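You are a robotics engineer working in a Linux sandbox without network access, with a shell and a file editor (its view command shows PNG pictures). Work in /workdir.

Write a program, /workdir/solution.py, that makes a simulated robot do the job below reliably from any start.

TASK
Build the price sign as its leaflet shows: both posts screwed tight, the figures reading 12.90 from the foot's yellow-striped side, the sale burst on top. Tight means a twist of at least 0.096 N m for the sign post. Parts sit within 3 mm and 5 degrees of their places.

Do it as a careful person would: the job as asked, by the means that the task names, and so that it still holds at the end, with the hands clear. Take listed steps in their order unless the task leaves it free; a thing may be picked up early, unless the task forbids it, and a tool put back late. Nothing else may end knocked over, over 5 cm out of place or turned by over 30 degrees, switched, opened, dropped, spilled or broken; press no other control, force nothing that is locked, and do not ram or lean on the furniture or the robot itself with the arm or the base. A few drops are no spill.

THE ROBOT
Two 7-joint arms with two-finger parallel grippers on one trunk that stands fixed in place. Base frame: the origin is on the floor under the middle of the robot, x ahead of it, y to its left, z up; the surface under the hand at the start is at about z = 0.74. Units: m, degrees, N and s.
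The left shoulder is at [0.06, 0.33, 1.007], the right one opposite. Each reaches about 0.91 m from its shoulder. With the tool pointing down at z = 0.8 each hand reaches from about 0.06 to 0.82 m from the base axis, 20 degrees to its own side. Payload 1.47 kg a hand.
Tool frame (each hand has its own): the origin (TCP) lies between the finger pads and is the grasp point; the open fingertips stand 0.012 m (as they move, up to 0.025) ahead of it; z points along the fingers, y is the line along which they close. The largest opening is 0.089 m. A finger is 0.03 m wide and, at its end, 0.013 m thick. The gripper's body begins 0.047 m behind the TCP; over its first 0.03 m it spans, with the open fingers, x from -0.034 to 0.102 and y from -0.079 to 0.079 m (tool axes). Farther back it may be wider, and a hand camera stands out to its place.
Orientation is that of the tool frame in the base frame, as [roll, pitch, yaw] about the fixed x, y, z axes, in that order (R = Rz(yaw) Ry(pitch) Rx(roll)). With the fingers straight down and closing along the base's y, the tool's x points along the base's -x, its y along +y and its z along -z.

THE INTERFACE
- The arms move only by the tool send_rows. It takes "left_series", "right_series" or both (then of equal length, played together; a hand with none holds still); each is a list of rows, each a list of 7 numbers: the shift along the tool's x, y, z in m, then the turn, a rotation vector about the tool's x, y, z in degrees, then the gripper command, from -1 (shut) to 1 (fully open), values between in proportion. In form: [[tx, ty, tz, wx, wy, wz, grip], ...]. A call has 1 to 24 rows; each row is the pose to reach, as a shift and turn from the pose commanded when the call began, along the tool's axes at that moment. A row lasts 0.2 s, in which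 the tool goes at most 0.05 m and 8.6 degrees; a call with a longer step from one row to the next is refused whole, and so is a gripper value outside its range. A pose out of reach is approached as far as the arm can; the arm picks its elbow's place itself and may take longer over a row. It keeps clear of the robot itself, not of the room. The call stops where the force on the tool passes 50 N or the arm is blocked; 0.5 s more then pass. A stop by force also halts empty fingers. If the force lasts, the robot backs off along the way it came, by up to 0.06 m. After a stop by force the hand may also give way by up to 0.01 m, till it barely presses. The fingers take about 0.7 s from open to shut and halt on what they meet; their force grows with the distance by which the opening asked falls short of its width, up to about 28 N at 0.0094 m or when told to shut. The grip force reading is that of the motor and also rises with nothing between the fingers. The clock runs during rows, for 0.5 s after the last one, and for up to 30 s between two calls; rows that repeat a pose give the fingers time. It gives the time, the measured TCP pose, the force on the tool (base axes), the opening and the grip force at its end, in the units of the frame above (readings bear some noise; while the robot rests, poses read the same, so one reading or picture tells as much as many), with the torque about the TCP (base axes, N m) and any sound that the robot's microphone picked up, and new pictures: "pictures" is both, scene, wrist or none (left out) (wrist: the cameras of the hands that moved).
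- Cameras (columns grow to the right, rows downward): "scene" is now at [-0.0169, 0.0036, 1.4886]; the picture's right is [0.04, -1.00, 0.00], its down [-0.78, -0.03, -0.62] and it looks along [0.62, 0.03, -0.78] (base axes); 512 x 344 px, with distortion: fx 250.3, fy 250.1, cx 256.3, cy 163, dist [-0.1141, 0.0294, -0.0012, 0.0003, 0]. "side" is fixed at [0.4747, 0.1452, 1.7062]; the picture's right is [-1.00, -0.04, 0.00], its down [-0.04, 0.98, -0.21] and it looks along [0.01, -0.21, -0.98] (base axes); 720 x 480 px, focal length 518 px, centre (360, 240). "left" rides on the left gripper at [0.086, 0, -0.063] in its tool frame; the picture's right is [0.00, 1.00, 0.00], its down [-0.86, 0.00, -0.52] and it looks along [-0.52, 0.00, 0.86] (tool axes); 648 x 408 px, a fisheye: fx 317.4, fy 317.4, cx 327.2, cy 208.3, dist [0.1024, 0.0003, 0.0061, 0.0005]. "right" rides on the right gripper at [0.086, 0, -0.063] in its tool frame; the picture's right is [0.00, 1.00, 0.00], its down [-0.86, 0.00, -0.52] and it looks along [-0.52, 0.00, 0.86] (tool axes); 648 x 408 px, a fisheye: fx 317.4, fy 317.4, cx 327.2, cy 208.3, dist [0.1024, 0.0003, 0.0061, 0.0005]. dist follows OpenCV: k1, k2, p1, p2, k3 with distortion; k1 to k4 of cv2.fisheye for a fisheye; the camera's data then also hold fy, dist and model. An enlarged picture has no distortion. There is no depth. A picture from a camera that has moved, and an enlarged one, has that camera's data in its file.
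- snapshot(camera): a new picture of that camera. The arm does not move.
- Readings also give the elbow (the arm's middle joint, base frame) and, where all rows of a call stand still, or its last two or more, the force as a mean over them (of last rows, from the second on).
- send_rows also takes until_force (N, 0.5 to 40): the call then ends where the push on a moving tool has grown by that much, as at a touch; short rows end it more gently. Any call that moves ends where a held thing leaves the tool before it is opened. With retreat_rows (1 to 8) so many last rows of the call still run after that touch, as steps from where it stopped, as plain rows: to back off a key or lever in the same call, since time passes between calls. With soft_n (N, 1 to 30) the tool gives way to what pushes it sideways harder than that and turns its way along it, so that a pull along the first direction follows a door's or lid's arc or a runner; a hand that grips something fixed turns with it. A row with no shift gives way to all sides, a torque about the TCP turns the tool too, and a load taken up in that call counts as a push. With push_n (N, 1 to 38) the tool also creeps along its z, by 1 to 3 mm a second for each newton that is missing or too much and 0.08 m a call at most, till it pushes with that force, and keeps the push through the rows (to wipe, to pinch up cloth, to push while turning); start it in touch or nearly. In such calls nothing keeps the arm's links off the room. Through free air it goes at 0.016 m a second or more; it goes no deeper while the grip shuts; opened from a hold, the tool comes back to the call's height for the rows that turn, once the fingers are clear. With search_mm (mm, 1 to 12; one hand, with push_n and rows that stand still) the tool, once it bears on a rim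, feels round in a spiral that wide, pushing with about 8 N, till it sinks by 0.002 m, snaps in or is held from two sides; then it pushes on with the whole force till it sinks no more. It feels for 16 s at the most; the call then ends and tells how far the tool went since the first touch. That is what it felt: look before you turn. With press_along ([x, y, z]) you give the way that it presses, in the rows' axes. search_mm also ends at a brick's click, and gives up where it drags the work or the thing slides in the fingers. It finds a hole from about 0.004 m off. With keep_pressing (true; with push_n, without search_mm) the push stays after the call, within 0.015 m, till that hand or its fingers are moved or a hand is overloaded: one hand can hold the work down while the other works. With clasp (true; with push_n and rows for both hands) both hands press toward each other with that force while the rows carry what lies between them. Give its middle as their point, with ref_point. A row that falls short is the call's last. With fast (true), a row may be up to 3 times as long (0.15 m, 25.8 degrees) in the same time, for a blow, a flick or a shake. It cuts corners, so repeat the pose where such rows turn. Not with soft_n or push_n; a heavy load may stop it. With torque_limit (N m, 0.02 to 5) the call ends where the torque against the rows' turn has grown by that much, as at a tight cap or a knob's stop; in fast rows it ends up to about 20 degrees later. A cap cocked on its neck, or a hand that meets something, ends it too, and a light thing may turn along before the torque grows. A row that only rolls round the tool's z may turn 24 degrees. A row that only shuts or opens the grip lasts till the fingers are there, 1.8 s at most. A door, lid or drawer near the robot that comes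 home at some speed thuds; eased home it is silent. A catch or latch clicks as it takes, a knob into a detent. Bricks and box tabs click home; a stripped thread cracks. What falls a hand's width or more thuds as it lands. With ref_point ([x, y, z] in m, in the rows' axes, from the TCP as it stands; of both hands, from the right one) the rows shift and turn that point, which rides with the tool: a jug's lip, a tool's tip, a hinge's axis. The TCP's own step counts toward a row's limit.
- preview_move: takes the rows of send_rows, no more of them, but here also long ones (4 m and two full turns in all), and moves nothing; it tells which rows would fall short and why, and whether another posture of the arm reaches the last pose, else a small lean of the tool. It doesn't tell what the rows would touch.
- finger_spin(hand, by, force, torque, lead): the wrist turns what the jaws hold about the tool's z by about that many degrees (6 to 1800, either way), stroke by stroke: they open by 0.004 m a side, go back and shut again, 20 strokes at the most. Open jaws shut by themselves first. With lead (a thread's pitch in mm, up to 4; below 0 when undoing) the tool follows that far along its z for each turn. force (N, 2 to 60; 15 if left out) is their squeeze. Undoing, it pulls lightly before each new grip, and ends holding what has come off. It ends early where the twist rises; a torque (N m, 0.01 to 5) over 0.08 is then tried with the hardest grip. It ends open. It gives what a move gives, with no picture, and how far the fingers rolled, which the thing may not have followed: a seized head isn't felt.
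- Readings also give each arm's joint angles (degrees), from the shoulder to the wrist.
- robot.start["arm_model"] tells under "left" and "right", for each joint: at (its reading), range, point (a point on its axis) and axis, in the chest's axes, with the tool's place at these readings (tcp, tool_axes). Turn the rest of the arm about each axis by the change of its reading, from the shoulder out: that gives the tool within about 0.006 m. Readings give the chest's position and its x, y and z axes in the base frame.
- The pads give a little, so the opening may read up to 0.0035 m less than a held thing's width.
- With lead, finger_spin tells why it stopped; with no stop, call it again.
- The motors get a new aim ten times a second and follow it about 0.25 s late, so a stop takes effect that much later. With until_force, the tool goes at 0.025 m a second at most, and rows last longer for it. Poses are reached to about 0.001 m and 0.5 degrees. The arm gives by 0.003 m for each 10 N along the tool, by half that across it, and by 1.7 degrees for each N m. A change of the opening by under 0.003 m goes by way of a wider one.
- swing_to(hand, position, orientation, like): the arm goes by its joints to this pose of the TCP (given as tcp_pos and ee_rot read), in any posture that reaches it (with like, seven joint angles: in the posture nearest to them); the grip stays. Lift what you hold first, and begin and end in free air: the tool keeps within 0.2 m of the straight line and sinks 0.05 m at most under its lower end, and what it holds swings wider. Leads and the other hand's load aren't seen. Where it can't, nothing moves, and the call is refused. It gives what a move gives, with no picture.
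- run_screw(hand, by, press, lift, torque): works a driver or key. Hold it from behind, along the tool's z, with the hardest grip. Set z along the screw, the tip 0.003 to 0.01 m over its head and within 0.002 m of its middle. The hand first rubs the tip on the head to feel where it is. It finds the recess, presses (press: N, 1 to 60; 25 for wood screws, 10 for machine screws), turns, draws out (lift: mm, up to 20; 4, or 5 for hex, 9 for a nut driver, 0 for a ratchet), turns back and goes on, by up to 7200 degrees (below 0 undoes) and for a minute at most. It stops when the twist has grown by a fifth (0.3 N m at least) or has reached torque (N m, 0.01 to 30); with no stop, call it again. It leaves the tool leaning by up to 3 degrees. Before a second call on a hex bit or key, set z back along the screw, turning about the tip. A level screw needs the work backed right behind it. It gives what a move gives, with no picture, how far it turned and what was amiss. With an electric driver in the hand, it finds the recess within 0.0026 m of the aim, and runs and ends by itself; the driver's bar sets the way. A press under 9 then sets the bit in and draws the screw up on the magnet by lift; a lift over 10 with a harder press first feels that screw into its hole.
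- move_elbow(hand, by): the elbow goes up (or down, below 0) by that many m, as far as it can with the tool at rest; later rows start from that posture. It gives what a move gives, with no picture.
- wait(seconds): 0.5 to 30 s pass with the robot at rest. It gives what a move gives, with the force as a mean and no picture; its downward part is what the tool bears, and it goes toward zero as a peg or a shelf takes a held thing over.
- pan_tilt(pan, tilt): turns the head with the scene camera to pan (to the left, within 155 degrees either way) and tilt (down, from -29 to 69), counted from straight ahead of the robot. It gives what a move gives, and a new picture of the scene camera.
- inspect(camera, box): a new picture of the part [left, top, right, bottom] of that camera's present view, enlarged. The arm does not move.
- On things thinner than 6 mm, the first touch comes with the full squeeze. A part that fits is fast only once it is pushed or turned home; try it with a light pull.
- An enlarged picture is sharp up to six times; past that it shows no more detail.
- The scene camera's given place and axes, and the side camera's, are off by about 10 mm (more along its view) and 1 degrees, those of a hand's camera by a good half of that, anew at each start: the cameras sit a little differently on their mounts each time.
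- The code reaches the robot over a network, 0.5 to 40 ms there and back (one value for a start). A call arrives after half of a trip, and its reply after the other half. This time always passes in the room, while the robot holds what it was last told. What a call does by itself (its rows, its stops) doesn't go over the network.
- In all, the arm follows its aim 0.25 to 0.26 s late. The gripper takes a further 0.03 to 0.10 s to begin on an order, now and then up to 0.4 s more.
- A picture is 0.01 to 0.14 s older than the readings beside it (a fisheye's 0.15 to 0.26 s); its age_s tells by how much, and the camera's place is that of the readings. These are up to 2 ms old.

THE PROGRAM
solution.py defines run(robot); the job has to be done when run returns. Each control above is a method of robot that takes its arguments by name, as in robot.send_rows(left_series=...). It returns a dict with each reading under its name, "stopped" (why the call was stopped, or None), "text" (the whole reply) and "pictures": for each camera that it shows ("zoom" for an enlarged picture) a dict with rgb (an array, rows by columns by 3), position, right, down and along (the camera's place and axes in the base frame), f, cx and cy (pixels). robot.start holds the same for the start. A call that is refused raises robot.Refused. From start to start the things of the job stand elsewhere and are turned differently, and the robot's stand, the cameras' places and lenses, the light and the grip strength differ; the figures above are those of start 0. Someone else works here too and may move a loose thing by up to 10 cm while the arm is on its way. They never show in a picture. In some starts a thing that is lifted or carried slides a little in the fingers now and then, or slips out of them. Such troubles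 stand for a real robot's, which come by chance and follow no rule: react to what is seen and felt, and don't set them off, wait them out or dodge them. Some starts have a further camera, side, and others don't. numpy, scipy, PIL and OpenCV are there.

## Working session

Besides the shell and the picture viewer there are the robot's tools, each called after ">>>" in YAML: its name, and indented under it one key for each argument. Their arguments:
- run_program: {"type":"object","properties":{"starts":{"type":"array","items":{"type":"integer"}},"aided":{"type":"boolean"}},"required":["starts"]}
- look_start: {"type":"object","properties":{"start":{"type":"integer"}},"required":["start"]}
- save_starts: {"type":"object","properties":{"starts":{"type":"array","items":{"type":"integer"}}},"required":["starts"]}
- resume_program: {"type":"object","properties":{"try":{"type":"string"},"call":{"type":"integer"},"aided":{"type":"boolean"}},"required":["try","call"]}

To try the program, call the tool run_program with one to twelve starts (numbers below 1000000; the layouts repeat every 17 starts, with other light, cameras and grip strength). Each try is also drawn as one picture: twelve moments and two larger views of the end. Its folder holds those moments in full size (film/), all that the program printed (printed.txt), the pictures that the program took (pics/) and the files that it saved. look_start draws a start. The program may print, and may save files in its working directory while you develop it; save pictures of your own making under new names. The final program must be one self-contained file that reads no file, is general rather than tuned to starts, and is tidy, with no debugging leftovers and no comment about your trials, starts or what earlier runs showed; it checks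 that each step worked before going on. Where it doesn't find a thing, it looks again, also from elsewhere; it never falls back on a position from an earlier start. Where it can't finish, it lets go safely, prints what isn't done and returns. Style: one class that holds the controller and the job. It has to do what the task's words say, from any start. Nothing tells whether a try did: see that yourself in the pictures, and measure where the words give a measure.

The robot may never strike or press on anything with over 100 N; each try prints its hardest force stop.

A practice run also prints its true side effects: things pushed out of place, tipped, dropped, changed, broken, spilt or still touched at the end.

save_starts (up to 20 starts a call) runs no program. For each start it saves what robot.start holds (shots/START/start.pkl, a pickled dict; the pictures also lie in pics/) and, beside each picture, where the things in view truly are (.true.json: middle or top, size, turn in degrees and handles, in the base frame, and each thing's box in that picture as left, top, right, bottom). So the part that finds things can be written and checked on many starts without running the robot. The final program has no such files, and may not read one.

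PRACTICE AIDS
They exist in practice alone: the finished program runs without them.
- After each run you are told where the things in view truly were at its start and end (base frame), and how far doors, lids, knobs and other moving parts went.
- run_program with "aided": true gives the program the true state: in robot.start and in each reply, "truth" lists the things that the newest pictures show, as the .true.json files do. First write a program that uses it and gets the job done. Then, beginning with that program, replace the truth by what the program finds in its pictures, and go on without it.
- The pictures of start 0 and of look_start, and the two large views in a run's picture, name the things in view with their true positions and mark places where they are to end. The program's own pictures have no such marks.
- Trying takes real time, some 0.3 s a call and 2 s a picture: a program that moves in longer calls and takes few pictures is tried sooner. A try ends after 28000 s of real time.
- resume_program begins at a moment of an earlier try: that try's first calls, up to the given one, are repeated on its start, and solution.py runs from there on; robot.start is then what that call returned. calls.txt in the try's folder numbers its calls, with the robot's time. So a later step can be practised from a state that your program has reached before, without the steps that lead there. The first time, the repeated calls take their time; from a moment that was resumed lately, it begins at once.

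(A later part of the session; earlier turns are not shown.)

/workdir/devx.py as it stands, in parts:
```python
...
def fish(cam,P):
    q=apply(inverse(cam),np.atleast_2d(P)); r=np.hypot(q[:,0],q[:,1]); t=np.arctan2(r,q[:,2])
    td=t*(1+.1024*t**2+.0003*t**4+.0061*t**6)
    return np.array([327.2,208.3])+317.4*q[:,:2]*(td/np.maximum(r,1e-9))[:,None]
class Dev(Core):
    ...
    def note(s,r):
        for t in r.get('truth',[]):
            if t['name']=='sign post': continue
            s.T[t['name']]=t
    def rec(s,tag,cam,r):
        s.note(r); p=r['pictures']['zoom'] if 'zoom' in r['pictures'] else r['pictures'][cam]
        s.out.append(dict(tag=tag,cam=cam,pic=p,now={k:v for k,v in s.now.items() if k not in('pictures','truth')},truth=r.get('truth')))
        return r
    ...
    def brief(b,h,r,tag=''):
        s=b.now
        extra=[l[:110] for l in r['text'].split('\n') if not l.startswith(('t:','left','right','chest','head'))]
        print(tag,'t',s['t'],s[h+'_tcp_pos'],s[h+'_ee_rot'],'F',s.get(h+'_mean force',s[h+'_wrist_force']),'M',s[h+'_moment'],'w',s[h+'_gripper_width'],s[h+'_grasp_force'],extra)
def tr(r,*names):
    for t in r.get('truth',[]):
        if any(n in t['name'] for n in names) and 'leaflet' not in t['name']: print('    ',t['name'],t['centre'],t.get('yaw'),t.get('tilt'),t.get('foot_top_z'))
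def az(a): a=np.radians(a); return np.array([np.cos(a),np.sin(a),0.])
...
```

```bash
cd /workdir; cat > geo.py <<'E'
"""Builds the price sign: two posts, the rail, the figures 12.90 and the sale burst."""
from itertools import product
from types import SimpleNamespace as Record

import cv2
import numpy as np
from scipy.spatial.transform import Rotation

TABLE = 0.74
FULL_OPENING = 0.089
FINGERTIP = 0.025
HANDS = ("left", "right")


class Unfinished(Exception):
    """The job cannot go on."""


# Poses are 4 x 4 matrices; lengths are in metres and angles in degrees.

inverse = np.linalg.inv


def shift(x=0.0, y=0.0, z=0.0):
    pose = np.eye(4)
    pose[:3, 3] = x, y, z
    return pose


def turn(x=0.0, y=0.0, z=0.0):
    pose = np.eye(4)
    pose[:3, :3] = Rotation.from_rotvec([x, y, z], degrees=True).as_matrix()
    return pose


def apply(pose, points):
    return np.asarray(points) @ pose[:3, :3].T + pose[:3, 3]


def turn_of(pose):
    return Rotation.from_matrix(pose[:3, :3]).as_rotvec(degrees=True)


def yaw_of(pose):
    return np.degrees(np.arctan2(pose[1, 0], pose[0, 0]))


def gap(first, second):
    """Distance and angle between two poses."""
    step = inverse(first) @ second
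    return np.linalg.norm(step[:3, 3]), np.linalg.norm(turn_of(step))


def ramp(value, low, high):
    return np.clip((value - low) / (high - low), 0, 1)


def between(start, goal, step):
    """Poses on the straight way to the goal, at most a row apart."""
    way, swing = goal[:3, 3] - start[:3, 3], turn_of(inverse(start) @ goal)
    count = int(np.ceil(max(1, np.linalg.norm(way) / step, np.linalg.norm(swing) / 7)))
    return [shift(*way * t) @ start @ turn(*swing * t) for t in np.arange(1, count + 1) / count]


def hand_pose(point, azimuth, lean=0.0):
    """Fingers down at the point, the camera towards the azimuth, the body leaning to that side."""
    return shift(*point) @ turn(z=azimuth) @ turn(x=180) @ turn(y=-lean)


HAND_CAMERA = shift(0.086, 0, -0.063) @ turn(y=-31.1) @ turn(z=90)


def view_pose(point, azimuth, elevation, distance):
    """The tool pose at which the hand's camera looks at the point."""
    pose = hand_pose(point, azimuth, 58.9 - elevation)
    camera = pose @ HAND_CAMERA
    return shift(*(point - camera[:3, 2] * distance - camera[:3, 3])) @ pose


def hand_spheres(opening):
    """Balls (x, y, z, radius) in the tool frame that fill the fingers, and the rest of the hand."""
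    tip = FINGERTIP - 0.013 * ramp(opening, 0.04, FULL_OPENING) ** 2
    finger = [(0.0125, 0.003, 0.003, 0.003), (0.0125, 0.003, 0.012, 0.003), (0.0125, 0.003, 0.025, 0.003),
              (0.009, 0.007, 0.017, 0.007), (0.009, 0.007, 0.032, 0.007), (0.007, 0.01, 0.047, 0.009)]
    fingers = [(i * x, j * (opening / 2 + y), tip - z, r) for x, y, z, r in finger for i in (-1, 0, 1) for j in (-1, 1)]
    halves = [(0, opening / 2 + 0.022, tip - 0.063, 0.011), (0, 0.072, -0.056, 0.012), (0, 0.076, -0.072, 0.013),
              (0.012, 0.034, -0.064, 0.019), (-0.012, 0.034, -0.064, 0.019), (0, 0.018, -0.1, 0.037)]
    body = [(x, j * y, z, r) for x, y, z, r in halves for j in (-1, 1)]
    body += [(0.012, 0, -0.064, 0.019), (-0.012, 0, -0.064, 0.019), (-0.04, 0, -0.103, 0.028), (0.09, 0, -0.08, 0.027),
             (0.055, 0, -0.105, 0.015), (0, 0, -0.155, 0.055), (0, 0, -0.21, 0.06)]
    return np.array(fingers), np.array(body)


def arm_chain(arm, angles):
    """For each set of joint angles: the joints' points, their axes and the tool pose."""
    rotation, offset = np.tile(np.eye(3), (len(angles), 1, 1)), np.zeros((len(angles), 3))
    points, axes = [], []
    for point, axis, change in zip(arm.points, arm.axes, np.radians(angles - arm.at).T):
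        points.append(rotation @ point + offset)
        axes.append(rotation @ axis)
        rotation = rotation @ Rotation.from_rotvec(change[:, None] * axis).as_matrix()
        offset = points[-1] - rotation @ point
    tool = np.tile(np.eye(4), (len(angles), 1, 1))
    tool[:, :3, :3], tool[:, :3, 3] = rotation @ arm.tool, rotation @ arm.tcp + offset
    return np.stack(points, 1), np.stack(axes, 1), tool


def arm_solve(arm, poses):
    """Joint angles with the elbow up for each tool pose, and the degrees left to the nearest limit."""
    goal, goal_z = poses[:, :3, 3], poses[:, :3, 2]
    way = goal - 0.25 * goal_z - arm.points[0]
    angles = np.tile([0.0, 25.0, -20.0, 95.0, 0.0, 70.0, 0.0], (len(poses), 1))
    angles[:, 0] = arm.axes[0][2] * np.degrees(np.arctan2(way[:, 1], way[:, 0])) + 20
    free = [0, 1, 3, 4, 5]
    for _ in range(16):
        points, axes, tool = arm_chain(arm, angles)
        tcp, z = tool[:, :3, 3], tool[:, :3, 2]
        error = np.hstack([goal - tcp, 0.2 * (goal_z - z)])
        slope = np.dstack([np.cross(axes, tcp[:, None] - points), 0.2 * np.cross(axes, z[:, None])])[:, free]
        step = np.linalg.solve(slope @ slope.transpose(0, 2, 1) + 2e-4 * np.eye(5), slope @ error[..., None])[..., 0]
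        angles[:, free] += np.degrees(step / np.maximum(1, np.abs(step).max(1, keepdims=True) / 0.35))
        angles[:, 3] = np.maximum(angles[:, 3], 30)
    x, goal_x = tool[:, :3, 0], poses[:, :3, 0]
    angles[:, 6] = np.degrees(np.arctan2((np.cross(x, goal_x) * axes[:, 6]).sum(1), (x * goal_x).sum(1)))
    spare = np.minimum(np.minimum(angles - arm.range[:, 0], arm.range[:, 1] - angles).min(1) - 8, angles[:, 3] - 38)
    return angles, np.where(np.abs(error).max(1) < 1e-3, spare, -1)


# The parts. Each has its origin under its middle, x along its width and its front towards -y.

def block(length, width, bottom, top, x=0.0, y=0.0):
    return np.array([(x + i * length / 2, y + j * width / 2, z) for i in (-1, 1) for j in (-1, 1) for z in (bottom, top)])


def rod(radius, bottom, top):
    return np.array([(radius * np.cos(a), radius * np.sin(a), z) for a in np.radians(range(0, 360, 30)) for z in (bottom, top)])


def star():
    """The burst's head: its core and its twelve spikes."""
    angles = np.radians(range(0, 360, 15))
    reach = np.tile([1, 0.77], 12)
    rim = np.c_[0.056 * reach * np.cos(angles), 0.094 + 0.035 * reach * np.sin(angles)]
    pieces = [rim[1::2]] + [rim[[i - 1, i, i + 1]] for i in range(0, 24, 2)]
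    return [np.array([(x, y, z) for x, z in piece for y in (-0.002, 0.002)]) for piece in pieces]


def pinch(tip, azimuth, lean):
    """A grasp with the fingertips at that point of the part."""
    return hand_pose(tip, azimuth, lean) @ shift(z=-FINGERTIP)


STUDS = (-0.06, 0.06)
SOCKETS = dict(zip("1290", (-0.0787, -0.034, 0.034, 0.0787)))
RACK_SLOTS = 0.067 * (np.arange(6) - 2.5)
FOOT_TOP, POST_BODY, SOCKET_FLOOR, HOLDER_FLOOR = 0.017, 0.07, 0.015, 0.008

FOOT = Record(solids=[block(0.199, 0.09, 0, FOOT_TOP)] + [block(0.008, 0.008, 0, 0.029, x) for x in STUDS])
POST = Record(solids=[rod(0.01, 0, POST_BODY), rod(0.004, POST_BODY, 0.083)], depth=0.012, turns=range(0, 360, 30),
              grasps=[(pinch((0, 0, 0.043), a, 0), 0.02) for a in range(0, 360, 30)])
RAIL = Record(solids=[block(0.204, 0.022, 0, SOCKET_FLOOR), block(0.0193, 0.0115, SOCKET_FLOOR, 0.039)]
              + [block(0.043, 0.0113, SOCKET_FLOOR, 0.0295, x) for x in SOCKETS.values()], depth=0.013, turns=(0, 180),
              grasps=[(pinch((0, 0, 0.018 + 0.016 * abs(np.sin(np.radians(lean)))), a, lean), 0.0115)
                      for a in (0, 180) for lean in (0, 12, -12, -24, -36)])
TILE = Record(solids=[block(0.036, 0.0045, 0, 0.056)], depth=0.015, turns=(0,),
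              grasps=[(pinch((0, 0, 0.026 + abs(lean) / 4000), a, lean), 0.0045)
                      for a in (0, 180) for lean in (0, 12, -12, 24, -24, -36)])
BURST = Record(solids=[block(0.012, 0.004, 0, 0.07)] + star(), depth=0.025, turns=(0, 180),
               grasps=[(pinch((0, 0, 0.094), a, lean) @ shift(z=-abs(lean) / 3000), 0.004)
                       for a in (0, 180) for lean in (0, 15, -15, -30, -40, -50, -60)])
RACK = Record(solids=[block(0.41, 0.03, 0, HOLDER_FLOOR)] + [block(0.044, 0.013, 0, 0.023, x) for x in RACK_SLOTS])
HOLDER = Record(solids=[block(0.13, 0.05, 0, HOLDER_FLOOR)] + [block(0.02, 0.02, 0, 0.02, x) for x in (-0.04, 0.04)])
STAND = Record(solids=[block(0.06, 0.04, 0, HOLDER_FLOOR), block(0.026, 0.018, 0, 0.034)])
LEAFLET = Record(solids=[block(0.43, 0.02, -0.02, 0.3, y=0.01)])
E
cat > ctl.py <<'E'
from geo import *


class Controller:
    def __init__(self, robot):
        self.robot = robot
        self.now = robot.start
        chest = np.array(self.now["chest position"])
        self.arms = {hand: Record(
            at=np.array(model["at"]), range=np.array(model["range"]), points=model["point"] + chest,
            axes=model["axis"] / np.linalg.norm(model["axis"], axis=1, keepdims=True), tcp=model["tcp"] + chest,
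            tool=Rotation.from_matrix(np.transpose(model["tool_axes"])).as_matrix())
            for hand, model in robot.start["arm_model"].items()}
        self.opening = dict.fromkeys(HANDS, FULL_OPENING)
        self.hand = None
        self.load = None
        self.parts = []

    # Moving the arms

    def call(self, name, **arguments):
        reply = getattr(self.robot, name)(**arguments)
        if "left_tcp_pos" in reply:
            self.now = reply
        return reply

    def reading(self, name):
        return np.array(self.now[f"{self.hand}_{name}"])

    def tool(self):
        pose = shift(*self.reading("tcp_pos"))
        pose[:3, :3] = Rotation.from_euler("xyz", self.reading("ee_rot"), degrees=True).as_matrix()
        return pose

    def rows(self, path, **options):
        """Sends the poses as rows; returns why the call was stopped, if it was."""
        back, grip = inverse(self.tool()), 2 * self.opening[self.hand] / FULL_OPENING - 1
        series = [[float(v) for v in (*(back @ pose)[:3, 3], *turn_of(back @ pose), grip)] for pose in path]
        return self.call("send_rows", **{self.hand + "_series": series}, **options)["stopped"]

    def line(self, goal, step=0.02, **options):
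        path = between(self.tool(), goal, step) + [goal]
        for first in range(0, len(path), 24):
            stopped = self.rows(path[first:first + 24], **options)
            if stopped:
                return stopped
        return None

    def settle(self, goal):
        """Goes straight to the goal and takes out what error is left."""
        for _ in range(3):
            distance, angle = gap(self.tool(), goal)
            if distance < 0.0003 and angle < 0.25:
                break
            self.line(goal, 0.012)

    def jaws(self, opening):
        self.opening[self.hand] = min(opening, FULL_OPENING)
        self.rows([self.tool()] * 2)
        return self.reading("gripper_width")

    def swing(self, goal):
        angles = arm_solve(self.arms[self.hand], goal[None])[0][0]
        orientation = Rotation.from_matrix(goal[:3, :3]).as_euler("xyz", degrees=True)
        stopped = self.call("swing_to", hand=self.hand, position=goal[:3, 3].tolist(),
                            orientation=orientation.tolist(), like=angles.tolist())["stopped"]
        self.rows([self.tool()])
        return stopped

    def travel(self, goal):
        """Takes the hand to the goal, as high over the things on the table as is needed."""
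        arm, start = self.arms[self.hand], self.tool()

        def raised(pose, rise):
            inward = (arm.points[0] - pose[:3, 3]) * (1, 1, 0)
            return shift(*inward * max(0, rise - 0.04) * 0.6) @ shift(z=rise) @ pose

        def room(rises):
            first, last = raised(start, rises[0]), raised(goal, rises[1])
            ends, spare = arm_solve(arm, np.array([first, last]))
            if spare[1] < 0 or (rises[0] and spare[0] < 0):
                return -1
            if not rises[0]:
                ends[0] = self.reading("joint angles")
            arc = self.clearance(self.hand, np.linspace(*ends, 40), self.opening[self.hand], load=self.load)
            legs = arm_solve(arm, np.array(between(start, first, 0.02) + between(goal, last, 0.02)))[0]
            return min(np.min(arc), np.min(self.clearance(self.hand, legs, self.opening[self.hand], load=self.load)) + 0.02)

        rises = max(product((0, 0.04, 0.09, 0.15), repeat=2), key=lambda r: min(room(r), 0.025) - 0.02 * sum(r))
        self.log("travel", rises, round(room(rises), 3))
        if rises[0]:
            self.line(raised(start, rises[0]))
        self.swing(raised(goal, rises[1]))
        if rises[1]:
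            self.line(goal)

    def rest_pose(self, hand):
        side = 1 if hand == "left" else -1
        return hand_pose((0.25, 0.36 * side, 1.08), -120 * side)

    def use(self, hand):
        """Makes this the working hand; the other one gets out of the way."""
        if self.hand not in (None, hand):
            self.travel(self.rest_pose(self.hand))
        self.hand = hand

    # Planning

    def distances(self, points, without=()):
        """Distance of each point from the table and the things on it."""
        nearest = points[..., 2] - TABLE
        for part in self.parts:
            if any(part is other for other in without):
                continue
            local = apply(inverse(part.pose), points)
            for solid in part.kind.solids:
                beyond = np.maximum(solid.min(0) - local, local - solid.max(0))
                nearest = np.minimum(nearest, np.linalg.norm(np.maximum(beyond, 0), axis=-1))
        return nearest

    def clearance(self, hand, angles, opening, target=None, load=None):
        """For each posture, the room round the fingers and their load, and round the hand and arm."""
        joints, _, tools = arm_chain(self.arms[hand], angles)
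        fingers, body = hand_spheres(opening)
        away = [load.part] if load else []
        if load:
            corners = apply(inverse(load.grasp), np.vstack(load.part.kind.solids))
            fingers = np.vstack([fingers, np.c_[corners, np.zeros(len(corners))]])
        near, far = (balls[:, :3] @ tools[:, :3, :3].transpose(0, 2, 1) + tools[:, None, :3, 3] for balls in (fingers, body))
        share = np.linspace(0, 1, 6)[:, None]
        forearm = joints[:, 3:4] * (1 - share) + joints[:, 5:6] * share
        return ((self.distances(near, away + [target]) - fingers[:, 3]).min(1),
                np.minimum((self.distances(far, away) - body[:, 3]).min(1), self.distances(forearm, away).min(1) - 0.07))

    def strain(self, hand, poses, opening, target=None):
        """What it costs to put the tool at each pose: endless where it is out of reach or would collide."""
        angles, spare = arm_solve(self.arms[hand], poses)
        cost, reached = np.full(len(poses), np.inf), spare > 0
        if reached.any():
            fingers, body = self.clearance(hand, angles[reached], opening, target)
            tight = ramp(fingers, 0.004, 0) + 2 * ramp(body, 0.03, 0) ** 2 + ramp(spare[reached], 25, 0) ** 2
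            cost[reached] = np.where((fingers > 0) & (body > 0.002), tight, np.inf)
        return cost

    def grasp_costs(self, part, poses):
        """Cost by pose of the part, hand and grasp of holding it there and lifting it clear."""
        kind, home = part.kind, part.pose
        costs = np.full((len(poses), len(HANDS), len(kind.grasps)), np.inf)
        grasps, widths = (np.array(column) for column in zip(*kind.grasps))
        tools = np.array(poses)[:, None] @ grasps
        part.pose = shift(z=-1)
        for (index, hand), width in product(enumerate(HANDS), set(widths)):
            low = tools[:, widths == width].reshape(-1, 4, 4)
            cost = sum(self.strain(hand, shift(z=rise) @ low, width + 0.016) for rise in (0, kind.depth + 0.03))
            costs[:, index, widths == width] = cost.reshape(len(poses), -1)
        part.pose = home
        return costs + 4 * (1 - np.abs(tools[:, None, :, 2, 2]))
E
cat > /tmp/reach.py <<'E'
import sys; sys.path.insert(0,'/workdir')
from ctl import *
import json,glob,pickle,time
np.set_printoptions(precision=2,suppress=True,linewidth=200)
def truth(s):
    T={};posts=[]
    for f in glob.glob(f'/workdir/shots/{s}/pics/*.true.json'):
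        for t in json.load(open(f))['things']: T[t['name']]=t
    return T
def world(b,T):
    P=lambda n,z=0:shift(*T[n]['centre'][:2],TABLE+z)@turn(z=T[n]['yaw'])
    five=P('figure five tile')
    b.foot=Record(name='foot',kind=FOOT,pose=P('sign foot')); b.rail=Record(name='rail',kind=RAIL,pose=P('figure rail'))
    b.rack=Record(name='rack',kind=RACK,pose=five@shift(x=.1675))
    b.tiles={d:Record(name=d,kind=TILE,pose=b.rack.pose@shift(x,0,.008)) for d,x in zip('591072',RACK_SLOTS)}
    b.posts=[Record(name='post',kind=POST,pose=five@shift(-.027,v,.008)) for v in(.145,.225)]
    b.burst=Record(name='burst',kind=BURST,pose=five@shift(.362,.198,.008))
    L=P('price sign leaflet') if 'price sign leaflet' in T else b.foot.pose
    if 'price sign leaflet' not in T:
        v=apply(inverse(five)@b.foot.pose,FOOT.solids[0])[:,1].max(); L=five@shift(.15,max(v+.03,.28)+.0965)
    b.leaflet=Record(name='leaflet',kind=LEAFLET,pose=L@shift(y=-.0965)@turn(x=-27))
    b.parts=[b.foot,b.rail,b.rack,b.burst,b.leaflet,*b.tiles.values(),*b.posts,Record(kind=HOLDER,pose=five@shift(-.027,.185)@turn(z=90)),Record(kind=STAND,pose=five@shift(.362,.198))]
if __name__=='__main__':
  for s in range(17):
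    b=Controller(Record(start=pickle.load(open(f'/workdir/shots/{s}/start.pkl','rb')))); world(b,truth(s)); out=[]; t=time.time()
    F=b.foot.pose; R=F@shift(z=.087)
    for part,seat in [(b.posts[0],F@shift(-.06,0,.017)),(b.posts[1],F@shift(.06,0,.017)),(b.rail,R)]+[(b.tiles[d],R@shift(x,0,.015)) for d,x in SOCKETS.items()]+[(b.burst,R@shift(z=.015))]:
        c=b.grasp_costs(part,[part.pose]+[seat@turn(z=a) for a in part.kind.turns]); pl=c[1:].min(0); tot=c[0]+pl
        h,g=np.unravel_index(tot.argmin(),tot.shape)
        f=lambda c:''.join('LR'[i] for i in(0,1) if np.isfinite(c[i].min()))or'-'
        out.append(f"{part.name}:"+(f"{'LR'[h]}{np.degrees(np.arccos(-part.kind.grasps[g][0][2,2])):.0f}/{tot.min():.1f}" if np.isfinite(tot.min()) else f"XX({f(c[0])}>{f(pl)})"))
        part.pose=seat
    print(s,' '.join(out),round(time.time()-t,1))
E
python3 /tmp/reach.py
```

```text
0 post:Rnan/-0.0 post:Rnan/-0.0 rail:R0/0.9 1:R0/0.0 2:R0/0.0 9:R0/0.0 0:R0/0.0 burst:R15/0.3 1.0
1 post:L0/-0.0 post:XX(L>-) rail:L0/0.1 1:L0/0.0 2:L24/0.8 9:L12/0.2 0:L24/0.7 burst:XX(->L) 0.7
2 post:L0/0.0 post:L0/-0.0 rail:L0/0.1 1:L0/0.0 2:L0/0.0 9:L0/0.0 0:L0/0.0 burst:L15/0.3 0.9
3 post:L0/-0.0 post:L0/-0.0 rail:L12/0.2 1:L0/0.0 2:L12/0.2 9:L0/0.0 0:L0/0.0 burst:L30/1.2 1.3
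4 post:L0/-0.0 post:XX(L>-) rail:L12/0.2 1:L0/0.0 2:L24/0.8 9:L12/0.2 0:L24/0.7 burst:L50/3.3 1.0
5 post:Rnan/-0.0 post:L0/-0.0 rail:L0/0.1 1:R0/0.1 2:R12/0.2 9:L0/0.0 0:L0/0.0 burst:L40/2.0 1.3
6 post:L0/-0.0 post:L0/-0.0 rail:L0/0.0 1:L0/0.0 2:L12/0.5 9:L0/0.0 0:L0/0.1 burst:L40/1.9 1.2
7 post:L0/-0.0 post:XX(LR>-) rail:L0/0.1 1:L0/0.0 2:L24/0.7 9:L12/0.2 0:L24/0.7 burst:XX(R>L) 1.2
8 post:L0/0.0 post:L0/0.2 rail:XX(R>L) 1:L0/0.0 2:L24/0.7 9:L0/0.0 0:L12/0.2 burst:L40/3.6 1.3
9 post:Rnan/-0.0 post:L0/-0.0 rail:R36/2.4 1:L0/0.1 2:R0/0.0 9:R36/2.9 0:L0/0.0 burst:L40/1.9 1.3
10 post:L0/-0.0 post:L0/0.9 rail:L12/0.2 1:L0/0.0 2:R12/0.4 9:L12/0.2 0:L12/0.2 burst:R30/1.7 1.3
11 post:XX(LR>-) post:L0/0.0 rail:L0/0.0 1:L12/0.5 2:XX(LR>L) 9:L12/0.2 0:L0/0.3 burst:L40/2.3 1.0
12 post:L0/0.0 post:L0/-0.0 rail:XX(->LR) 1:R24/0.8 2:R12/0.5 9:R12/0.2 0:R0/0.0 burst:L40/3.0 1.2
13 post:Rnan/-0.0 post:Rnan/-0.0 rail:R0/0.0 1:L0/0.0 2:R0/0.0 9:L0/0.0 0:L0/0.0 burst:R15/0.4 1.0
14 post:L0/-0.0 post:XX(L>-) rail:L12/0.2 1:L0/0.0 2:R12/0.3 9:L12/0.2 0:L12/0.2 burst:L40/2.9 0.9
15 post:L0/-0.0 post:L0/-0.0 rail:R12/0.6 1:L0/0.0 2:R12/0.2 9:L0/0.0 0:L0/0.0 burst:L30/1.1 0.9
16 post:L0/-0.0 post:XX(LR>-) rail:L12/0.2 1:L0/0.0 2:R24/1.1 9:L24/0.7 0:L24/1.2 burst:R40/4.8 0.9/tmp/reach.py:31: RuntimeWarning: invalid value encountered in arccos
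  out.append(f"{part.name}:"+(f"{'LR'[h]}{np.degrees(np.arccos(-part.kind.grasps[g][0][2,2])):.0f}/{tot.min():.1f}" if np.isfinite(tot.min()) else f"XX({f(c[0])}>{f(pl)})"))
```

```bash
cd /workdir; cat > job.py <<'E'
from ctl import *


class Job(Controller):
    def seat_of(self, part):
        return self.foot.pose @ part.seat

    def rests(self, part):
        """Places where the part can be put down in order to take it anew."""
        if part.kind is RAIL:
            spots = [self.rack.pose @ shift(x, y) @ turn(z=a)
                     for x, y, a in product(np.arange(-0.15, 0.2, 0.04), np.arange(0.06, 0.17, 0.025), (-25, 0, 25))]
            edge = np.array([(x, 0, 0.02) for x in np.linspace(-0.1, 0.1, 15)])
            return [spot for spot in spots if self.distances(apply(spot, edge), [part], table=False).min() > 0.035]
        others = [other for other in self.parts if other.kind is part.kind and other is not part]
        holder, places = {id(TILE): (self.rack, RACK_SLOTS), id(POST): (self.holder, PEGS), id(BURST): (self.stand, [0])}[id(part.kind)]
        spots = [holder.pose @ shift(x, 0, HOLDER_FLOOR) for x in places]
        return [spot @ turn(z=a) for spot in spots if all(gap(spot, other.pose)[0] > 0.02 for other in others)
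                for a in (part.kind.turns if part.kind is not TILE else (0, 180))]

    def plan(self, part, relay=True):
        """The cheapest first move towards the part's seat: straight there, or to a rest on the way."""
        seats = [self.seat_of(part) @ turn(z=a) for a in part.kind.turns]
        takes = [part.pose]
        if part.kind is RAIL:
            takes += [part.pose @ shift(z=0.03) @ turn(x=a) @ shift(z=-0.028) for a in (-16, -8, 8, 16)]
        take, put = self.grasp_costs(part, takes), self.grasp_costs(part, seats)
        take[1:] += 3
        goals, costs = seats, put
        if relay and np.isinf(take.min(0) + put.min(0)).all() and (rests := self.rests(part)):
            costs = self.grasp_costs(part, rests)
            goals, costs = rests, costs + (costs + put.min(0)).min((1, 2), keepdims=True) + 3
        total = costs + take.min(0)
        goal, hand, grasp = np.unravel_index(total.argmin(), total.shape)
        return Record(cost=total.min(), hand=HANDS[hand], grasp=part.kind.grasps[grasp][0], width=part.kind.grasps[grasp][1],
                      take=inverse(part.pose) @ takes[take[:, hand, grasp].argmin()], goal=goals[goal], final=goals is seats)

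    def spin_pose(self, hand, post):
        """Where the hand has room to turn a quarter each way round the seated post, and at what cost."""
        poses = np.array([self.seat_of(post) @ turn(z=a) @ POST.grasps[0][0] for a in range(0, 360, 10)])
        costs = self.strain(hand, poses, 0.03, post)
        windows = np.max([np.roll(costs, k) for k in range(-9, 10)], 0) + costs
        return windows.min(), poses[windows.argmin()]

    def hardship(self, foot_pose):
        """How hard the posts and the burst would be to fit with the foot standing there."""
        before = [(part, part.pose) for part in self.parts]
        self.foot.pose, cost = foot_pose, 0
        for part in self.posts:
            cost += min(self.spin_pose(hand, part)[0] for hand in HANDS)
        for part in self.posts + [self.rail] + self.figures:
            part.pose = self.seat_of(part)
        if np.isfinite(cost):
            cost += self.plan(self.burst, relay=False).cost
        for part, pose in before:
            part.pose = pose
        return cost

    def pulls(self):
        """Ways to draw the foot along by a stud, each with the pose that it would end in."""
        rim = np.array([(x, y, 0.005) for x in np.linspace(-0.1, 0.1, 11) for y in np.linspace(-0.045, 0.045, 5)])
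        least = min(0.012, self.distances(apply(self.foot.pose, rim), [self.foot], table=False).min() - 0.001)
        for stud, heading in product(STUDS, range(0, 360, 15)):
            way, pose = turn(z=heading)[:3, 0], self.foot.pose
            ends = np.array([hand_pose(apply(pose, (stud, 0, FOOT_TOP + 0.027)), heading + side) for side in (-90, 90)])
            for length in np.arange(0.01, 0.121, 0.01):
                swerve = np.degrees(0.01 * (way @ pose[:3, 1]) / TRAIL) * np.sign(stud)
                pose = shift(*way * 0.01) @ pose @ shift(x=stud) @ turn(z=swerve) @ shift(x=-stud)
                if self.distances(apply(pose, rim), [self.foot], table=False).min() < least:
                    break
                yield Record(stud=stud, way=way * length, grips=ends, pose=pose, length=length)

    def stretch(self, foot_pose):
        """The larger of the studs' distances from the nearer shoulder."""
        return max(min(np.linalg.norm((apply(foot_pose, (x, 0, 0)) - arm.points[0])[:2]) for arm in self.arms.values()) for x in STUDS)

    def best_pull(self):
        found = []
        for pull in sorted(self.pulls(), key=lambda pull: max(self.stretch(pull.pose), 0.685) + 0.1 * pull.length):
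            costs = np.array([self.strain(hand, pull.grips, 0.03) + self.strain(hand, shift(*pull.way) @ pull.grips, 0.008, self.foot)
                              for hand in HANDS])
            if np.isfinite(costs).any():
                hand, side = np.unravel_index(costs.argmin(), costs.shape)
                pull.hand, pull.grip, pull.cost = HANDS[hand], pull.grips[side], self.hardship(pull.pose)
                found.append(pull)
                if len(found) == 30:
                    break
        return min(found, key=lambda pull: pull.cost + 10 * pull.length, default=None)
E
sed -i 's/^RACK_SLOTS = /PEGS = (-0.04, 0.04)\nTRAIL = 0.135\nRACK_SLOTS = /; s/for x in (-0.04, 0.04)\])/for x in PEGS])/' geo.py
python3 - <<'E'
import re
s=open('/workdir/ctl.py').read()
s=s.replace('def distances(self, points, without=()):','def distances(self, points, without=(), table=True):').replace('nearest = points[..., 2] - TABLE\n','nearest = points[..., 2] - TABLE if table else np.inf\n')
open('/workdir/ctl.py','w').write(s)
s=open('/tmp/reach.py').read()
s=s.replace('from ctl import','from job import')
s=s[:s.index("    b.parts=")]+'''    b.holder=Record(name='holder',kind=HOLDER,pose=five@shift(-.027,.185)@turn(z=90)); b.stand=Record(name='stand',kind=STAND,pose=five@shift(.362,.198))
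    b.parts=[b.foot,b.rail,b.rack,b.burst,b.leaflet,*b.tiles.values(),*b.posts,b.holder,b.stand]
    b.rail.seat=shift(z=FOOT_TOP+POST_BODY); b.burst.seat=b.rail.seat@shift(z=SOCKET_FLOOR); b.figures=[b.tiles[d] for d in SOCKETS]
    for p,x in zip(b.posts,STUDS): p.seat=shift(x,0,FOOT_TOP)
    for d,x in SOCKETS.items(): b.tiles[d].seat=b.rail.seat@shift(x,0,SOCKET_FLOOR)
if __name__=='__main__':
  for s in map(int,sys.argv[1:]) if sys.argv[1:] else range(17):
    b=Job(Record(start=pickle.load(open(f'/workdir/shots/{s}/start.pkl','rb')))); world(b,truth(s)); out=[]; t=time.time()
    h=b.hardship(b.foot.pose); out.append(f'st {b.stretch(b.foot.pose):.3f} h {h:.1f}')
    for k in range(3):
        if h<6: break
        p=b.best_pull()
        if p is None: out.append('NOPULL'); break
        h=p.cost; b.foot.pose=p.pose; out.append(f'pull {p.hand[0]} {(p.way[:2]*1000).round()} st {b.stretch(p.pose):.3f} h {h:.1f} |')
    order=sorted(b.figures,key=lambda t:-min(np.linalg.norm(b.seat_of(t)[:3,3]-a.points[0]) for a in b.arms.values()))
    for part in b.posts+[b.rail]+order+[b.burst]:
        p=b.plan(part)
        out.append(f"{part.name}:{p.hand[0].upper()}{np.degrees(np.arccos(min(1,-p.grasp[2,2]))):.0f}/{p.cost:.1f}{'' if p.final else '*'}")
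        part.pose=b.seat_of(part)
    print(s,' '.join(out),round(time.time()-t,1))
'''
open('/tmp/reach.py','w').write(s)
E
python3 /tmp/reach.py
```

```text
0 st 0.587 h 0.3 post:R0/-0.0 post:R0/-0.0 rail:R0/0.9 1:R0/0.0 2:R0/0.0 9:R0/0.0 0:R0/0.0 burst:R15/0.3 1.9
1 st 0.726 h inf pull l [-64. -64.] st 0.709 h 5.6 | post:L0/0.0 post:L0/1.4 rail:L0/1.3 0:L12/0.2 9:L12/0.2 2:L24/0.8 1:L0/0.0 burst:L50/4.5 8.8
2 st 0.640 h 0.3 post:L0/0.0 post:L0/-0.0 rail:L0/0.1 0:L0/0.0 9:L0/0.0 2:L0/0.0 1:L0/0.0 burst:L15/0.3 1.6
3 st 0.641 h 1.2 post:L0/-0.0 post:L0/-0.0 rail:L12/0.2 0:L0/0.0 9:L0/0.0 2:L12/0.2 1:L0/0.0 burst:L30/1.2 2.2
4 st 0.725 h inf pull l [-40. -69.] st 0.711 h 4.3 | post:L0/0.0 post:L0/inf* rail:L12/0.2 0:L12/0.2 9:L12/0.2 2:R24/0.7 1:L0/0.0 burst:L50/3.1 8.2
5 st 0.674 h 2.0 post:R0/-0.0 post:L0/-0.0 rail:L0/0.1 1:R0/0.1 2:R12/0.2 9:L0/0.0 0:L0/0.0 burst:L40/2.0 2.2
6 st 0.656 h 1.9 post:L0/-0.0 post:L0/-0.0 rail:L0/0.0 1:L0/0.0 2:L12/0.5 9:L0/0.0 0:L0/0.1 burst:L40/1.9 2.3
7 st 0.725 h inf pull l [-61.  35.] st 0.668 h 2.3 | post:L0/-0.0 post:L0/-0.0 rail:L0/0.0 0:L12/0.2 9:L0/0.0 2:L24/0.7 1:L0/0.0 burst:L40/2.3 14.6
8 st 0.691 h 3.7 post:L0/0.0 post:L0/0.2 rail:R12/3.2* 0:L12/0.2 9:L0/0.0 2:L24/0.7 1:L0/0.0 burst:L40/3.6 2.2
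9 st 0.541 h 1.9 post:R0/-0.0 post:L0/-0.0 rail:R36/2.4 0:L0/0.0 9:R36/2.3 1:L0/0.1 2:R0/0.0 burst:L40/1.9 1.9
10 st 0.704 h 2.4 post:L0/-0.0 post:L0/0.9 rail:L12/0.2 0:L12/0.2 9:L12/0.2 2:R12/0.4 1:L0/0.0 burst:R30/1.7 2.0
11 st 0.718 h inf pull l [-17.  10.] st 0.698 h 2.6 | post:L0/0.4 post:L0/0.0 rail:L0/0.0 1:L12/0.4 2:R0/3.1* 9:L12/0.2 0:L0/0.2 burst:L40/2.3 11.8
12 st 0.681 h 3.0 post:L0/0.0 post:L0/-0.0 rail:R12/3.5 1:R24/0.8 2:R12/0.5 9:R12/0.2 0:R0/0.0 burst:L40/3.0 2.0
13 st 0.637 h 0.4 post:R0/-0.0 post:R0/-0.0 rail:R0/0.0 0:L0/0.0 9:L0/0.0 2:R0/0.0 1:L0/0.0 burst:R15/0.4 1.8
14 st 0.711 h 4.1 post:L0/-0.0 post:L0/inf* rail:L12/0.2 0:L12/0.2 9:L12/0.2 2:R12/0.3 1:L0/0.0 burst:L40/2.9 2.1
15 st 0.594 h 1.1 post:L0/-0.0 post:L0/-0.0 rail:R12/0.6 1:L0/0.0 2:R12/0.2 0:L0/0.0 9:L0/0.0 burst:L30/1.1 1.6
16 st 0.770 h inf pull l [-30.  52.] st 0.725 h inf | pull l [-10.  -3.] st 0.720 h inf | pull l [5. 9.] st 0.718 h inf | post:L0/0.0 post:L0/inf* rail:L0/0.1 0:L12/0.5 9:L12/0.2 2:L36/1.7 1:L0/0.0 burst:L50/3.9 22.8
```

```bash
cd /workdir; cat > aid.py <<'E'
from job import *
import pickle
from devx import fish
NAMES={'5':'five','9':'nine','1':'one','0':'zero','7':'seven','2':'two'}
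class Aid(Job):
    def __init__(s,robot):
        super().__init__(robot); s.f=open('log.txt','w'); s.out=[]; s.T={}; s.P=[]; s.note(robot.start)
    def log(s,*a): print(f"{s.now['t']:.0f}",*a,file=s.f,flush=True)
    def note(s,r):
        s.fresh=r.get('truth') or []
        for t in s.fresh:
            if t['name']=='sign post': s.P=[p for p in s.P if np.linalg.norm(np.subtract(p['centre'],t['centre']))>.03]+[t]
            else: s.T[t['name']]=t
    def call(s,name,**a):
        r=super().call(name,**a)
        if r.get('pictures'): s.note(r)
        extra=[l[:260] for l in r['text'].split('\n') if not l.startswith(('t:','left','right','chest','head'))]
        if name not in('inspect','snapshot') and extra: s.log('  !',name,extra)
        return r
    def state(s,tag):
        n=s.now;h=s.hand; s.log(tag,h[0],n[h+'_tcp_pos'],n[h+'_ee_rot'],'F',n.get(h+'_mean force',n[h+'_wrist_force']),'M',n[h+'_moment'],'w',n[h+'_gripper_width'],n[h+'_grasp_force'])
    def zoom(s,tag,P,half=170):
        u=fish(s.tool()@HAND_CAMERA,P)[0]
        r=s.call('inspect',camera=s.hand,box=[int(max(0,u[0]-half)),int(max(0,u[1]-half)),int(min(648,u[0]+half)),int(min(408,u[1]+half))])
        s.out.append(dict(tag=tag,cam=s.hand,pic=r['pictures']['zoom'],now={k:v for k,v in s.now.items() if k not in('pictures','truth')},truth=r.get('truth')))
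    def true(s,part):
        c=[t for t in s.fresh if part.key in t['name'] and 'leaflet' not in t['name']]
        p=(s.tool()@inverse(s.load.grasp) if s.load and s.load.part is part else part.pose)[:3,3]
        return min(c,key=lambda t:np.linalg.norm(t['centre']-p)) if c else None
    def tell(s,tag,part):
        t=s.true(part)
        if t is None: s.log(tag,part.key,'UNSEEN'); return
        h=np.vstack(part.kind.solids)[:,2].max()/2
        p=(s.tool()@inverse(s.load.grasp) if s.load and s.load.part is part else part.pose)
        d=(t['centre']-apply(p,(0,0,h)))@p[:3,:3]
        s.log(tag,part.key,t['centre'],t['yaw'],t['tilt'],t['foot_top_z'],'off',(d*1000).round(1),round((t['yaw']-yaw_of(p)+180)%360-180),'<<<<<' if np.linalg.norm(d)>.003 or t['tilt']>3 else '')
    def measure(s,part):
        t=s.true(part)
        if t is None: s.log('unseen',part.key); return 0
        new=shift(*t['centre'][:2],t['foot_top_z'][0])@turn(z=t['yaw']); d=gap(new,part.pose); part.pose=new
        if d[0]>.004: s.log('MOVED',part.key,d)
        return d[0]
    def survey(b):
        for h in HANDS: b.hand=h; b.swing(b.rest_pose(h))
        r=b.call('pan_tilt',pan=0,tilt=48); T=b.T
        r=b.call('inspect',camera='scene',box=[90,50,400,290])
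        b.out.append(dict(tag='scene',cam='scene',pic=r['pictures']['zoom'],now={k:v for k,v in b.now.items() if k not in('pictures','truth')},truth=r.get('truth')))
        P=lambda n,z=0:shift(*T[n]['centre'][:2],TABLE+z)@turn(z=T[n]['yaw'])
        five=P('figure five tile')
        b.foot=Record(key='foot',kind=FOOT,pose=P('sign foot')); b.rail=Record(key='rail',kind=RAIL,pose=P('figure rail'))
        b.rack=Record(kind=RACK,pose=five@shift(x=.1675))
        b.tiles={d:Record(key=NAMES[d],kind=TILE,pose=b.rack.pose@shift(x,0,.008)) for d,x in zip('591072',RACK_SLOTS)}
        b.posts=[Record(key='post',kind=POST,pose=five@shift(-.027,v,.008)) for v in(.145,.225)]
        b.burst=Record(key='burst',kind=BURST,pose=five@shift(.362,.198,.008))
        L=P('price sign leaflet') if 'price sign leaflet' in T else five@shift(.15,.41)
        b.leaflet=Record(kind=LEAFLET,pose=L@shift(y=-.0965)@turn(x=-27))
        b.holder=Record(kind=HOLDER,pose=five@shift(-.027,.185)@turn(z=90)); b.stand=Record(kind=STAND,pose=five@shift(.362,.198))
        b.parts=[b.foot,b.rail,b.rack,b.burst,b.leaflet,*b.tiles.values(),*b.posts,b.holder,b.stand]
        b.rail.seat=shift(z=FOOT_TOP+POST_BODY); b.burst.seat=b.rail.seat@shift(z=SOCKET_FLOOR); b.figures=[b.tiles[d] for d in SOCKETS]
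        for p,x in zip(b.posts,STUDS): p.seat=shift(x,0,FOOT_TOP)
        for d,x in SOCKETS.items(): b.tiles[d].seat=b.rail.seat@shift(x,0,SOCKET_FLOOR)
    def fit(s,part):
        for attempt in range(3):
            m=s.plan(part); s.log('PLAN',part.key,m.hand,round(m.cost,1),m.final)
            if np.isinf(m.cost): raise Unfinished(part.key)
            s.use(m.hand); s.jaws(m.width+.016)
            at=lambda:part.pose@m.take@m.grasp
            s.travel(shift(z=.055)@at()); s.zoom('pick',apply(part.pose,(0,0,.03)))
            if s.measure(part)>.004: continue
            s.settle(shift(z=.055)@at()); s.line(at(),.01); s.settle(at()); s.state('at')
            s.jaws(0); s.state('shut'); s.load=Record(part=part,grasp=inverse(part.pose@m.take)@s.tool())
            s.line(shift(z=.055)@s.tool(),.01); s.state('lifted'); s.zoom('lifted',apply(s.tool(),(0,0,.03))); s.tell('lifted',part)
            rel=inverse(s.foot.pose)@m.goal
            goal=lambda:(s.foot.pose@rel if m.final else m.goal)@s.load.grasp
            up=part.kind.depth+.012
            s.travel(shift(z=up)@goal()); s.settle(shift(z=up)@goal()); s.state('hover'); s.zoom('hover',apply(s.tool(),(0,0,.05)),190); s.tell('hover',part)
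            if s.reading('gripper_width')<m.width-.003:
                s.log('LOST'); s.load=None; s.travel(s.rest_pose(s.hand)); s.call('snapshot',camera='scene'); s.tell('lost',part); raise Unfinished('lost '+part.key)
            if s.measure(s.foot)>.004: s.travel(shift(z=up)@goal())
            s.settle(shift(z=up)@goal())
            h=lambda:round(1000*(s.tool()[2,3]-goal()[2,3]),1)
            s.line(shift(z=-.004)@goal(),.002,until_force=3); s.state(f'touch {h()}')
            down=(-s.tool()[2,:3]).tolist()
            if h()>5.5 and m.final:
                s.rows([s.tool()]*2,push_n=6,search_mm=4,press_along=down); s.state(f'searched {h()}')
            if part.kind is not POST and m.final:
                for F in(8,16):
                    s.rows([s.tool()]*5,push_n=F,press_along=down); s.state(f'pushed {F} {h()}')
            part.pose=s.tool()@inverse(s.load.grasp); s.load=None
            s.jaws(m.width+.012); s.zoom('put',apply(s.tool(),(0,0,.05)),190); s.tell('put',part)
            if part.kind is POST and m.final:
                c,p=s.spin_pose(s.hand,part); a=yaw_of(p)-yaw_of(s.tool())
                s.swing(shift(*s.tool()[:3,3])@turn(z=yaw_of(p))@turn(x=180))
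                for k in range(3):
                    r=s.call('finger_spin',hand=s.hand,by=1440,lead=1.25,torque=.14); s.state('spun')
                    if 'torque' in (r['stopped'] or ''): break
            s.line(shift(z=.05)@s.tool(),.01)
            part.pose=s.foot.pose@rel if m.final else m.goal
            s.zoom('after',apply(s.tool(),(0,0,.09)),190); s.tell('after',part)
            if m.final: return
    def build(s):
        try:
            s.survey()
            order=sorted(s.figures,key=lambda t:-min(np.linalg.norm(s.seat_of(t)[:3,3]-a.points[0]) for a in s.arms.values()))
            for part in s.posts+[s.rail]+order+[s.burst]: s.fit(part)
            s.travel(s.rest_pose(s.hand)); s.call('inspect',camera='scene',box=[90,50,400,290])
        except Unfinished as e: print('unfinished',e)
        finally: pickle.dump(s.out,open('rec.pkl','wb'))
E
cat > solution.py <<'E'
import sys; sys.path.insert(0,'/workdir')
from aid import *
def run(robot): Aid(robot).build()
E
```

```text
(no output)
```

>>> run_program:
  starts: [0,2,3]
  aided: true

```text
start 0: the program ran to its end; ended at 479 s after 268 calls; force stops 0; side effects: none; picture: runs/011_start0/film.png
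truly, at the start (base frame, m): sign foot middle [0.521, 0.07, 0.754], turned 167.0 degrees; figure rail middle [0.541, -0.136, 0.759], turned -46.0 degrees; figure one tile middle [0.412, -0.078, 0.776], turned -45.0 degrees; figure two tile middle [0.554, -0.22, 0.776], turned -45.0 degrees; figure nine tile middle [0.365, -0.03, 0.776], turned -45.0 degrees; figure zero tile middle [0.46, -0.125, 0.776], turned -45.0 degrees; sale burst middle [0.714, -0.099, 0.812], turned -45.0 degrees; sign post middle [0.401, 0.139, 0.789], turned -45.0 degrees; sign post middle [0.457, 0.196, 0.789], turned -45.0 degrees; figure seven tile middle [0.507, -0.172, 0.776], turned -45.0 degrees; figure five tile middle [0.318, 0.017, 0.776], turned -45.0 degrees; price sign leaflet middle [0.727, 0.207, 0.873], turned -47.0 degrees
truly, at the end (base frame, m): sign foot middle [0.521, 0.07, 0.754], turned 168.0 degrees; figure rail middle [0.521, 0.07, 0.847], turned 167.0 degrees; figure one tile middle [0.597, 0.053, 0.87], turned 167.0 degrees; figure two tile middle [0.555, 0.063, 0.87], turned 167.0 degrees; figure nine tile middle [0.488, 0.077, 0.87], turned 168.0 degrees; figure zero tile middle [0.445, 0.087, 0.87], turned 167.0 degrees; sale burst middle [0.521, 0.071, 0.907], turned -13.0 degrees; sign post middle [0.579, 0.057, 0.799], turned 176.0 degrees; sign post middle [0.462, 0.083, 0.799], turned 176.0 degrees; figure seven tile middle [0.507, -0.173, 0.776], turned -45.0 degrees
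truly, parts that move: pink tray left inner wall turns from 90 (shut) to 0 (open) degrees: 0 at the start, 0 to 0 on the way, 0 at the end; pink tray left wall top turns from 90 (shut) to 0 (open) degrees: 0 at the start, 0 to 0 on the way, 0 at the end; pink tray left outer wall turns from 90 (shut) to 0 (open) degrees: 0 at the start, 0 to 0 on the way, 0 at the end; pink tray left front ear turns from 90 (shut) to 0 (open) degrees: 0 at the start, 0 to 0 on the way, 0 at the end; pink tray left back ear turns from 90 (shut) to 0 (open) degrees: 0 at the start, 0 to 0 on the way, 0 at the end

start 2: the program ran to its end; ended at 466 s after 272 calls; force stops 0; side effects: none; picture: runs/011_start2/film.png
truly, at the start (base frame, m): sign foot middle [0.615, 0.15, 0.754], turned -38.0 degrees; figure rail middle [0.471, 0.038, 0.759], turned -49.0 degrees; figure one tile middle [0.412, -0.007, 0.776], turned -45.0 degrees; figure two tile middle [0.554, -0.149, 0.776], turned -45.0 degrees; figure nine tile middle [0.365, 0.04, 0.776], turned -45.0 degrees; figure zero tile middle [0.46, -0.054, 0.776], turned -45.0 degrees; sale burst middle [0.714, -0.029, 0.812], turned -45.0 degrees; sign post middle [0.401, 0.21, 0.789], turned -45.0 degrees; sign post middle [0.458, 0.267, 0.789], turned -45.0 degrees; figure seven tile middle [0.507, -0.102, 0.776], turned -45.0 degrees; figure five tile middle [0.318, 0.088, 0.776], turned -45.0 degrees; price sign leaflet middle [0.765, 0.26, 0.873], turned -43.0 degrees; pink tray left inner wall middle [0.765, -0.246, 0.741], turned to 0.0 degrees (shut 90.0, open 0.0)
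truly, at the end (base frame, m): sign foot middle [0.615, 0.15, 0.754], turned -38.0 degrees; figure rail middle [0.614, 0.15, 0.847], turned -38.0 degrees; figure one tile middle [0.553, 0.197, 0.87], turned -38.0 degrees; figure two tile middle [0.587, 0.17, 0.87], turned -38.0 degrees; figure nine tile middle [0.641, 0.128, 0.87], turned -38.0 degrees; figure zero tile middle [0.675, 0.101, 0.87], turned -38.0 degrees; sale burst middle [0.615, 0.151, 0.907], turned -38.0 degrees; sign post middle [0.568, 0.187, 0.799], turned 179.0 degrees; sign post middle [0.662, 0.112, 0.799], turned 178.0 degrees; figure five tile middle [0.318, 0.088, 0.776], turned -45.0 degrees
truly, parts that move: pink tray left inner wall turns from 90 (shut) to 0 (open) degrees: 0 at the start, 0 to 0 on the way, 0 at the end; pink tray left back ear turns from 90 (shut) to 0 (open) degrees: 0 at the start, 0 to 0 on the way, 0 at the end; pink tray left wall top turns from 90 (shut) to 0 (open) degrees: 0 at the start, 0 to 0 on the way, 0 at the end; pink tray left front ear turns from 90 (shut) to 0 (open) degrees: 0 at the start, 0 to 0 on the way, 0 at the end; pink tray left outer wall turns from 90 (shut) to 0 (open) degrees: 0 at the start, 0 to 0 on the way, 0 at the end

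start 3: the program ran to its end; ended at 467 s after 257 calls; force stops 0; side effects: none; picture: runs/011_start3/film.png
truly, at the start (base frame, m): sign foot middle [0.606, 0.095, 0.754], turned -64.0 degrees; figure rail middle [0.635, -0.127, 0.759], turned 125.0 degrees; figure one tile middle [0.448, -0.042, 0.776], turned -45.0 degrees; figure two tile middle [0.59, -0.184, 0.776], turned -45.0 degrees; figure nine tile middle [0.4, 0.005, 0.776], turned -45.0 degrees; figure zero tile middle [0.495, -0.09, 0.776], turned -45.0 degrees; sale burst middle [0.749, -0.064, 0.812], turned -45.0 degrees; sign post middle [0.436, 0.175, 0.789], turned -45.0 degrees; sign post middle [0.493, 0.231, 0.789], turned -45.0 degrees; figure seven tile middle [0.542, -0.137, 0.776], turned -45.0 degrees; figure five tile middle [0.353, 0.052, 0.776], turned -45.0 degrees; pink tray left inner wall middle [0.8, -0.281, 0.741], turned to 0.0 degrees (shut 90.0, open 0.0)
truly, at the end (base frame, m): sign foot middle [0.603, 0.094, 0.754], turned -66.0 degrees; figure rail middle [0.603, 0.094, 0.847], turned -66.0 degrees; figure one tile middle [0.57, 0.164, 0.87], turned -66.0 degrees; figure two tile middle [0.589, 0.124, 0.87], turned -66.0 degrees; figure nine tile middle [0.617, 0.062, 0.87], turned -66.0 degrees; figure zero tile middle [0.633, 0.022, 0.87], turned -66.0 degrees; sale burst middle [0.602, 0.093, 0.907], turned -66.0 degrees; sign post middle [0.579, 0.149, 0.799], turned 155.0 degrees; sign post middle [0.628, 0.039, 0.799], turned 154.0 degrees; figure five tile middle [0.353, 0.052, 0.776], turned -45.0 degrees
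truly, parts that move: pink tray left inner wall turns from 90 (shut) to 0 (open) degrees: 0 at the start, 0 to 0 on the way, 0 at the end; pink tray left wall top turns from 90 (shut) to 0 (open) degrees: 0 at the start, 0 to 0 on the way, 0 at the end; pink tray left back ear turns from 90 (shut) to 0 (open) degrees: 0 at the start, 0 to 0 on the way, 0 at the end; pink tray left outer wall turns from 90 (shut) to 0 (open) degrees: 0 at the start, 0 to 0 on the way, 0 at the end; pink tray left front ear turns from 90 (shut) to 0 (open) degrees: 0 at the start, 0 to 0 on the way, 0 at the end
```

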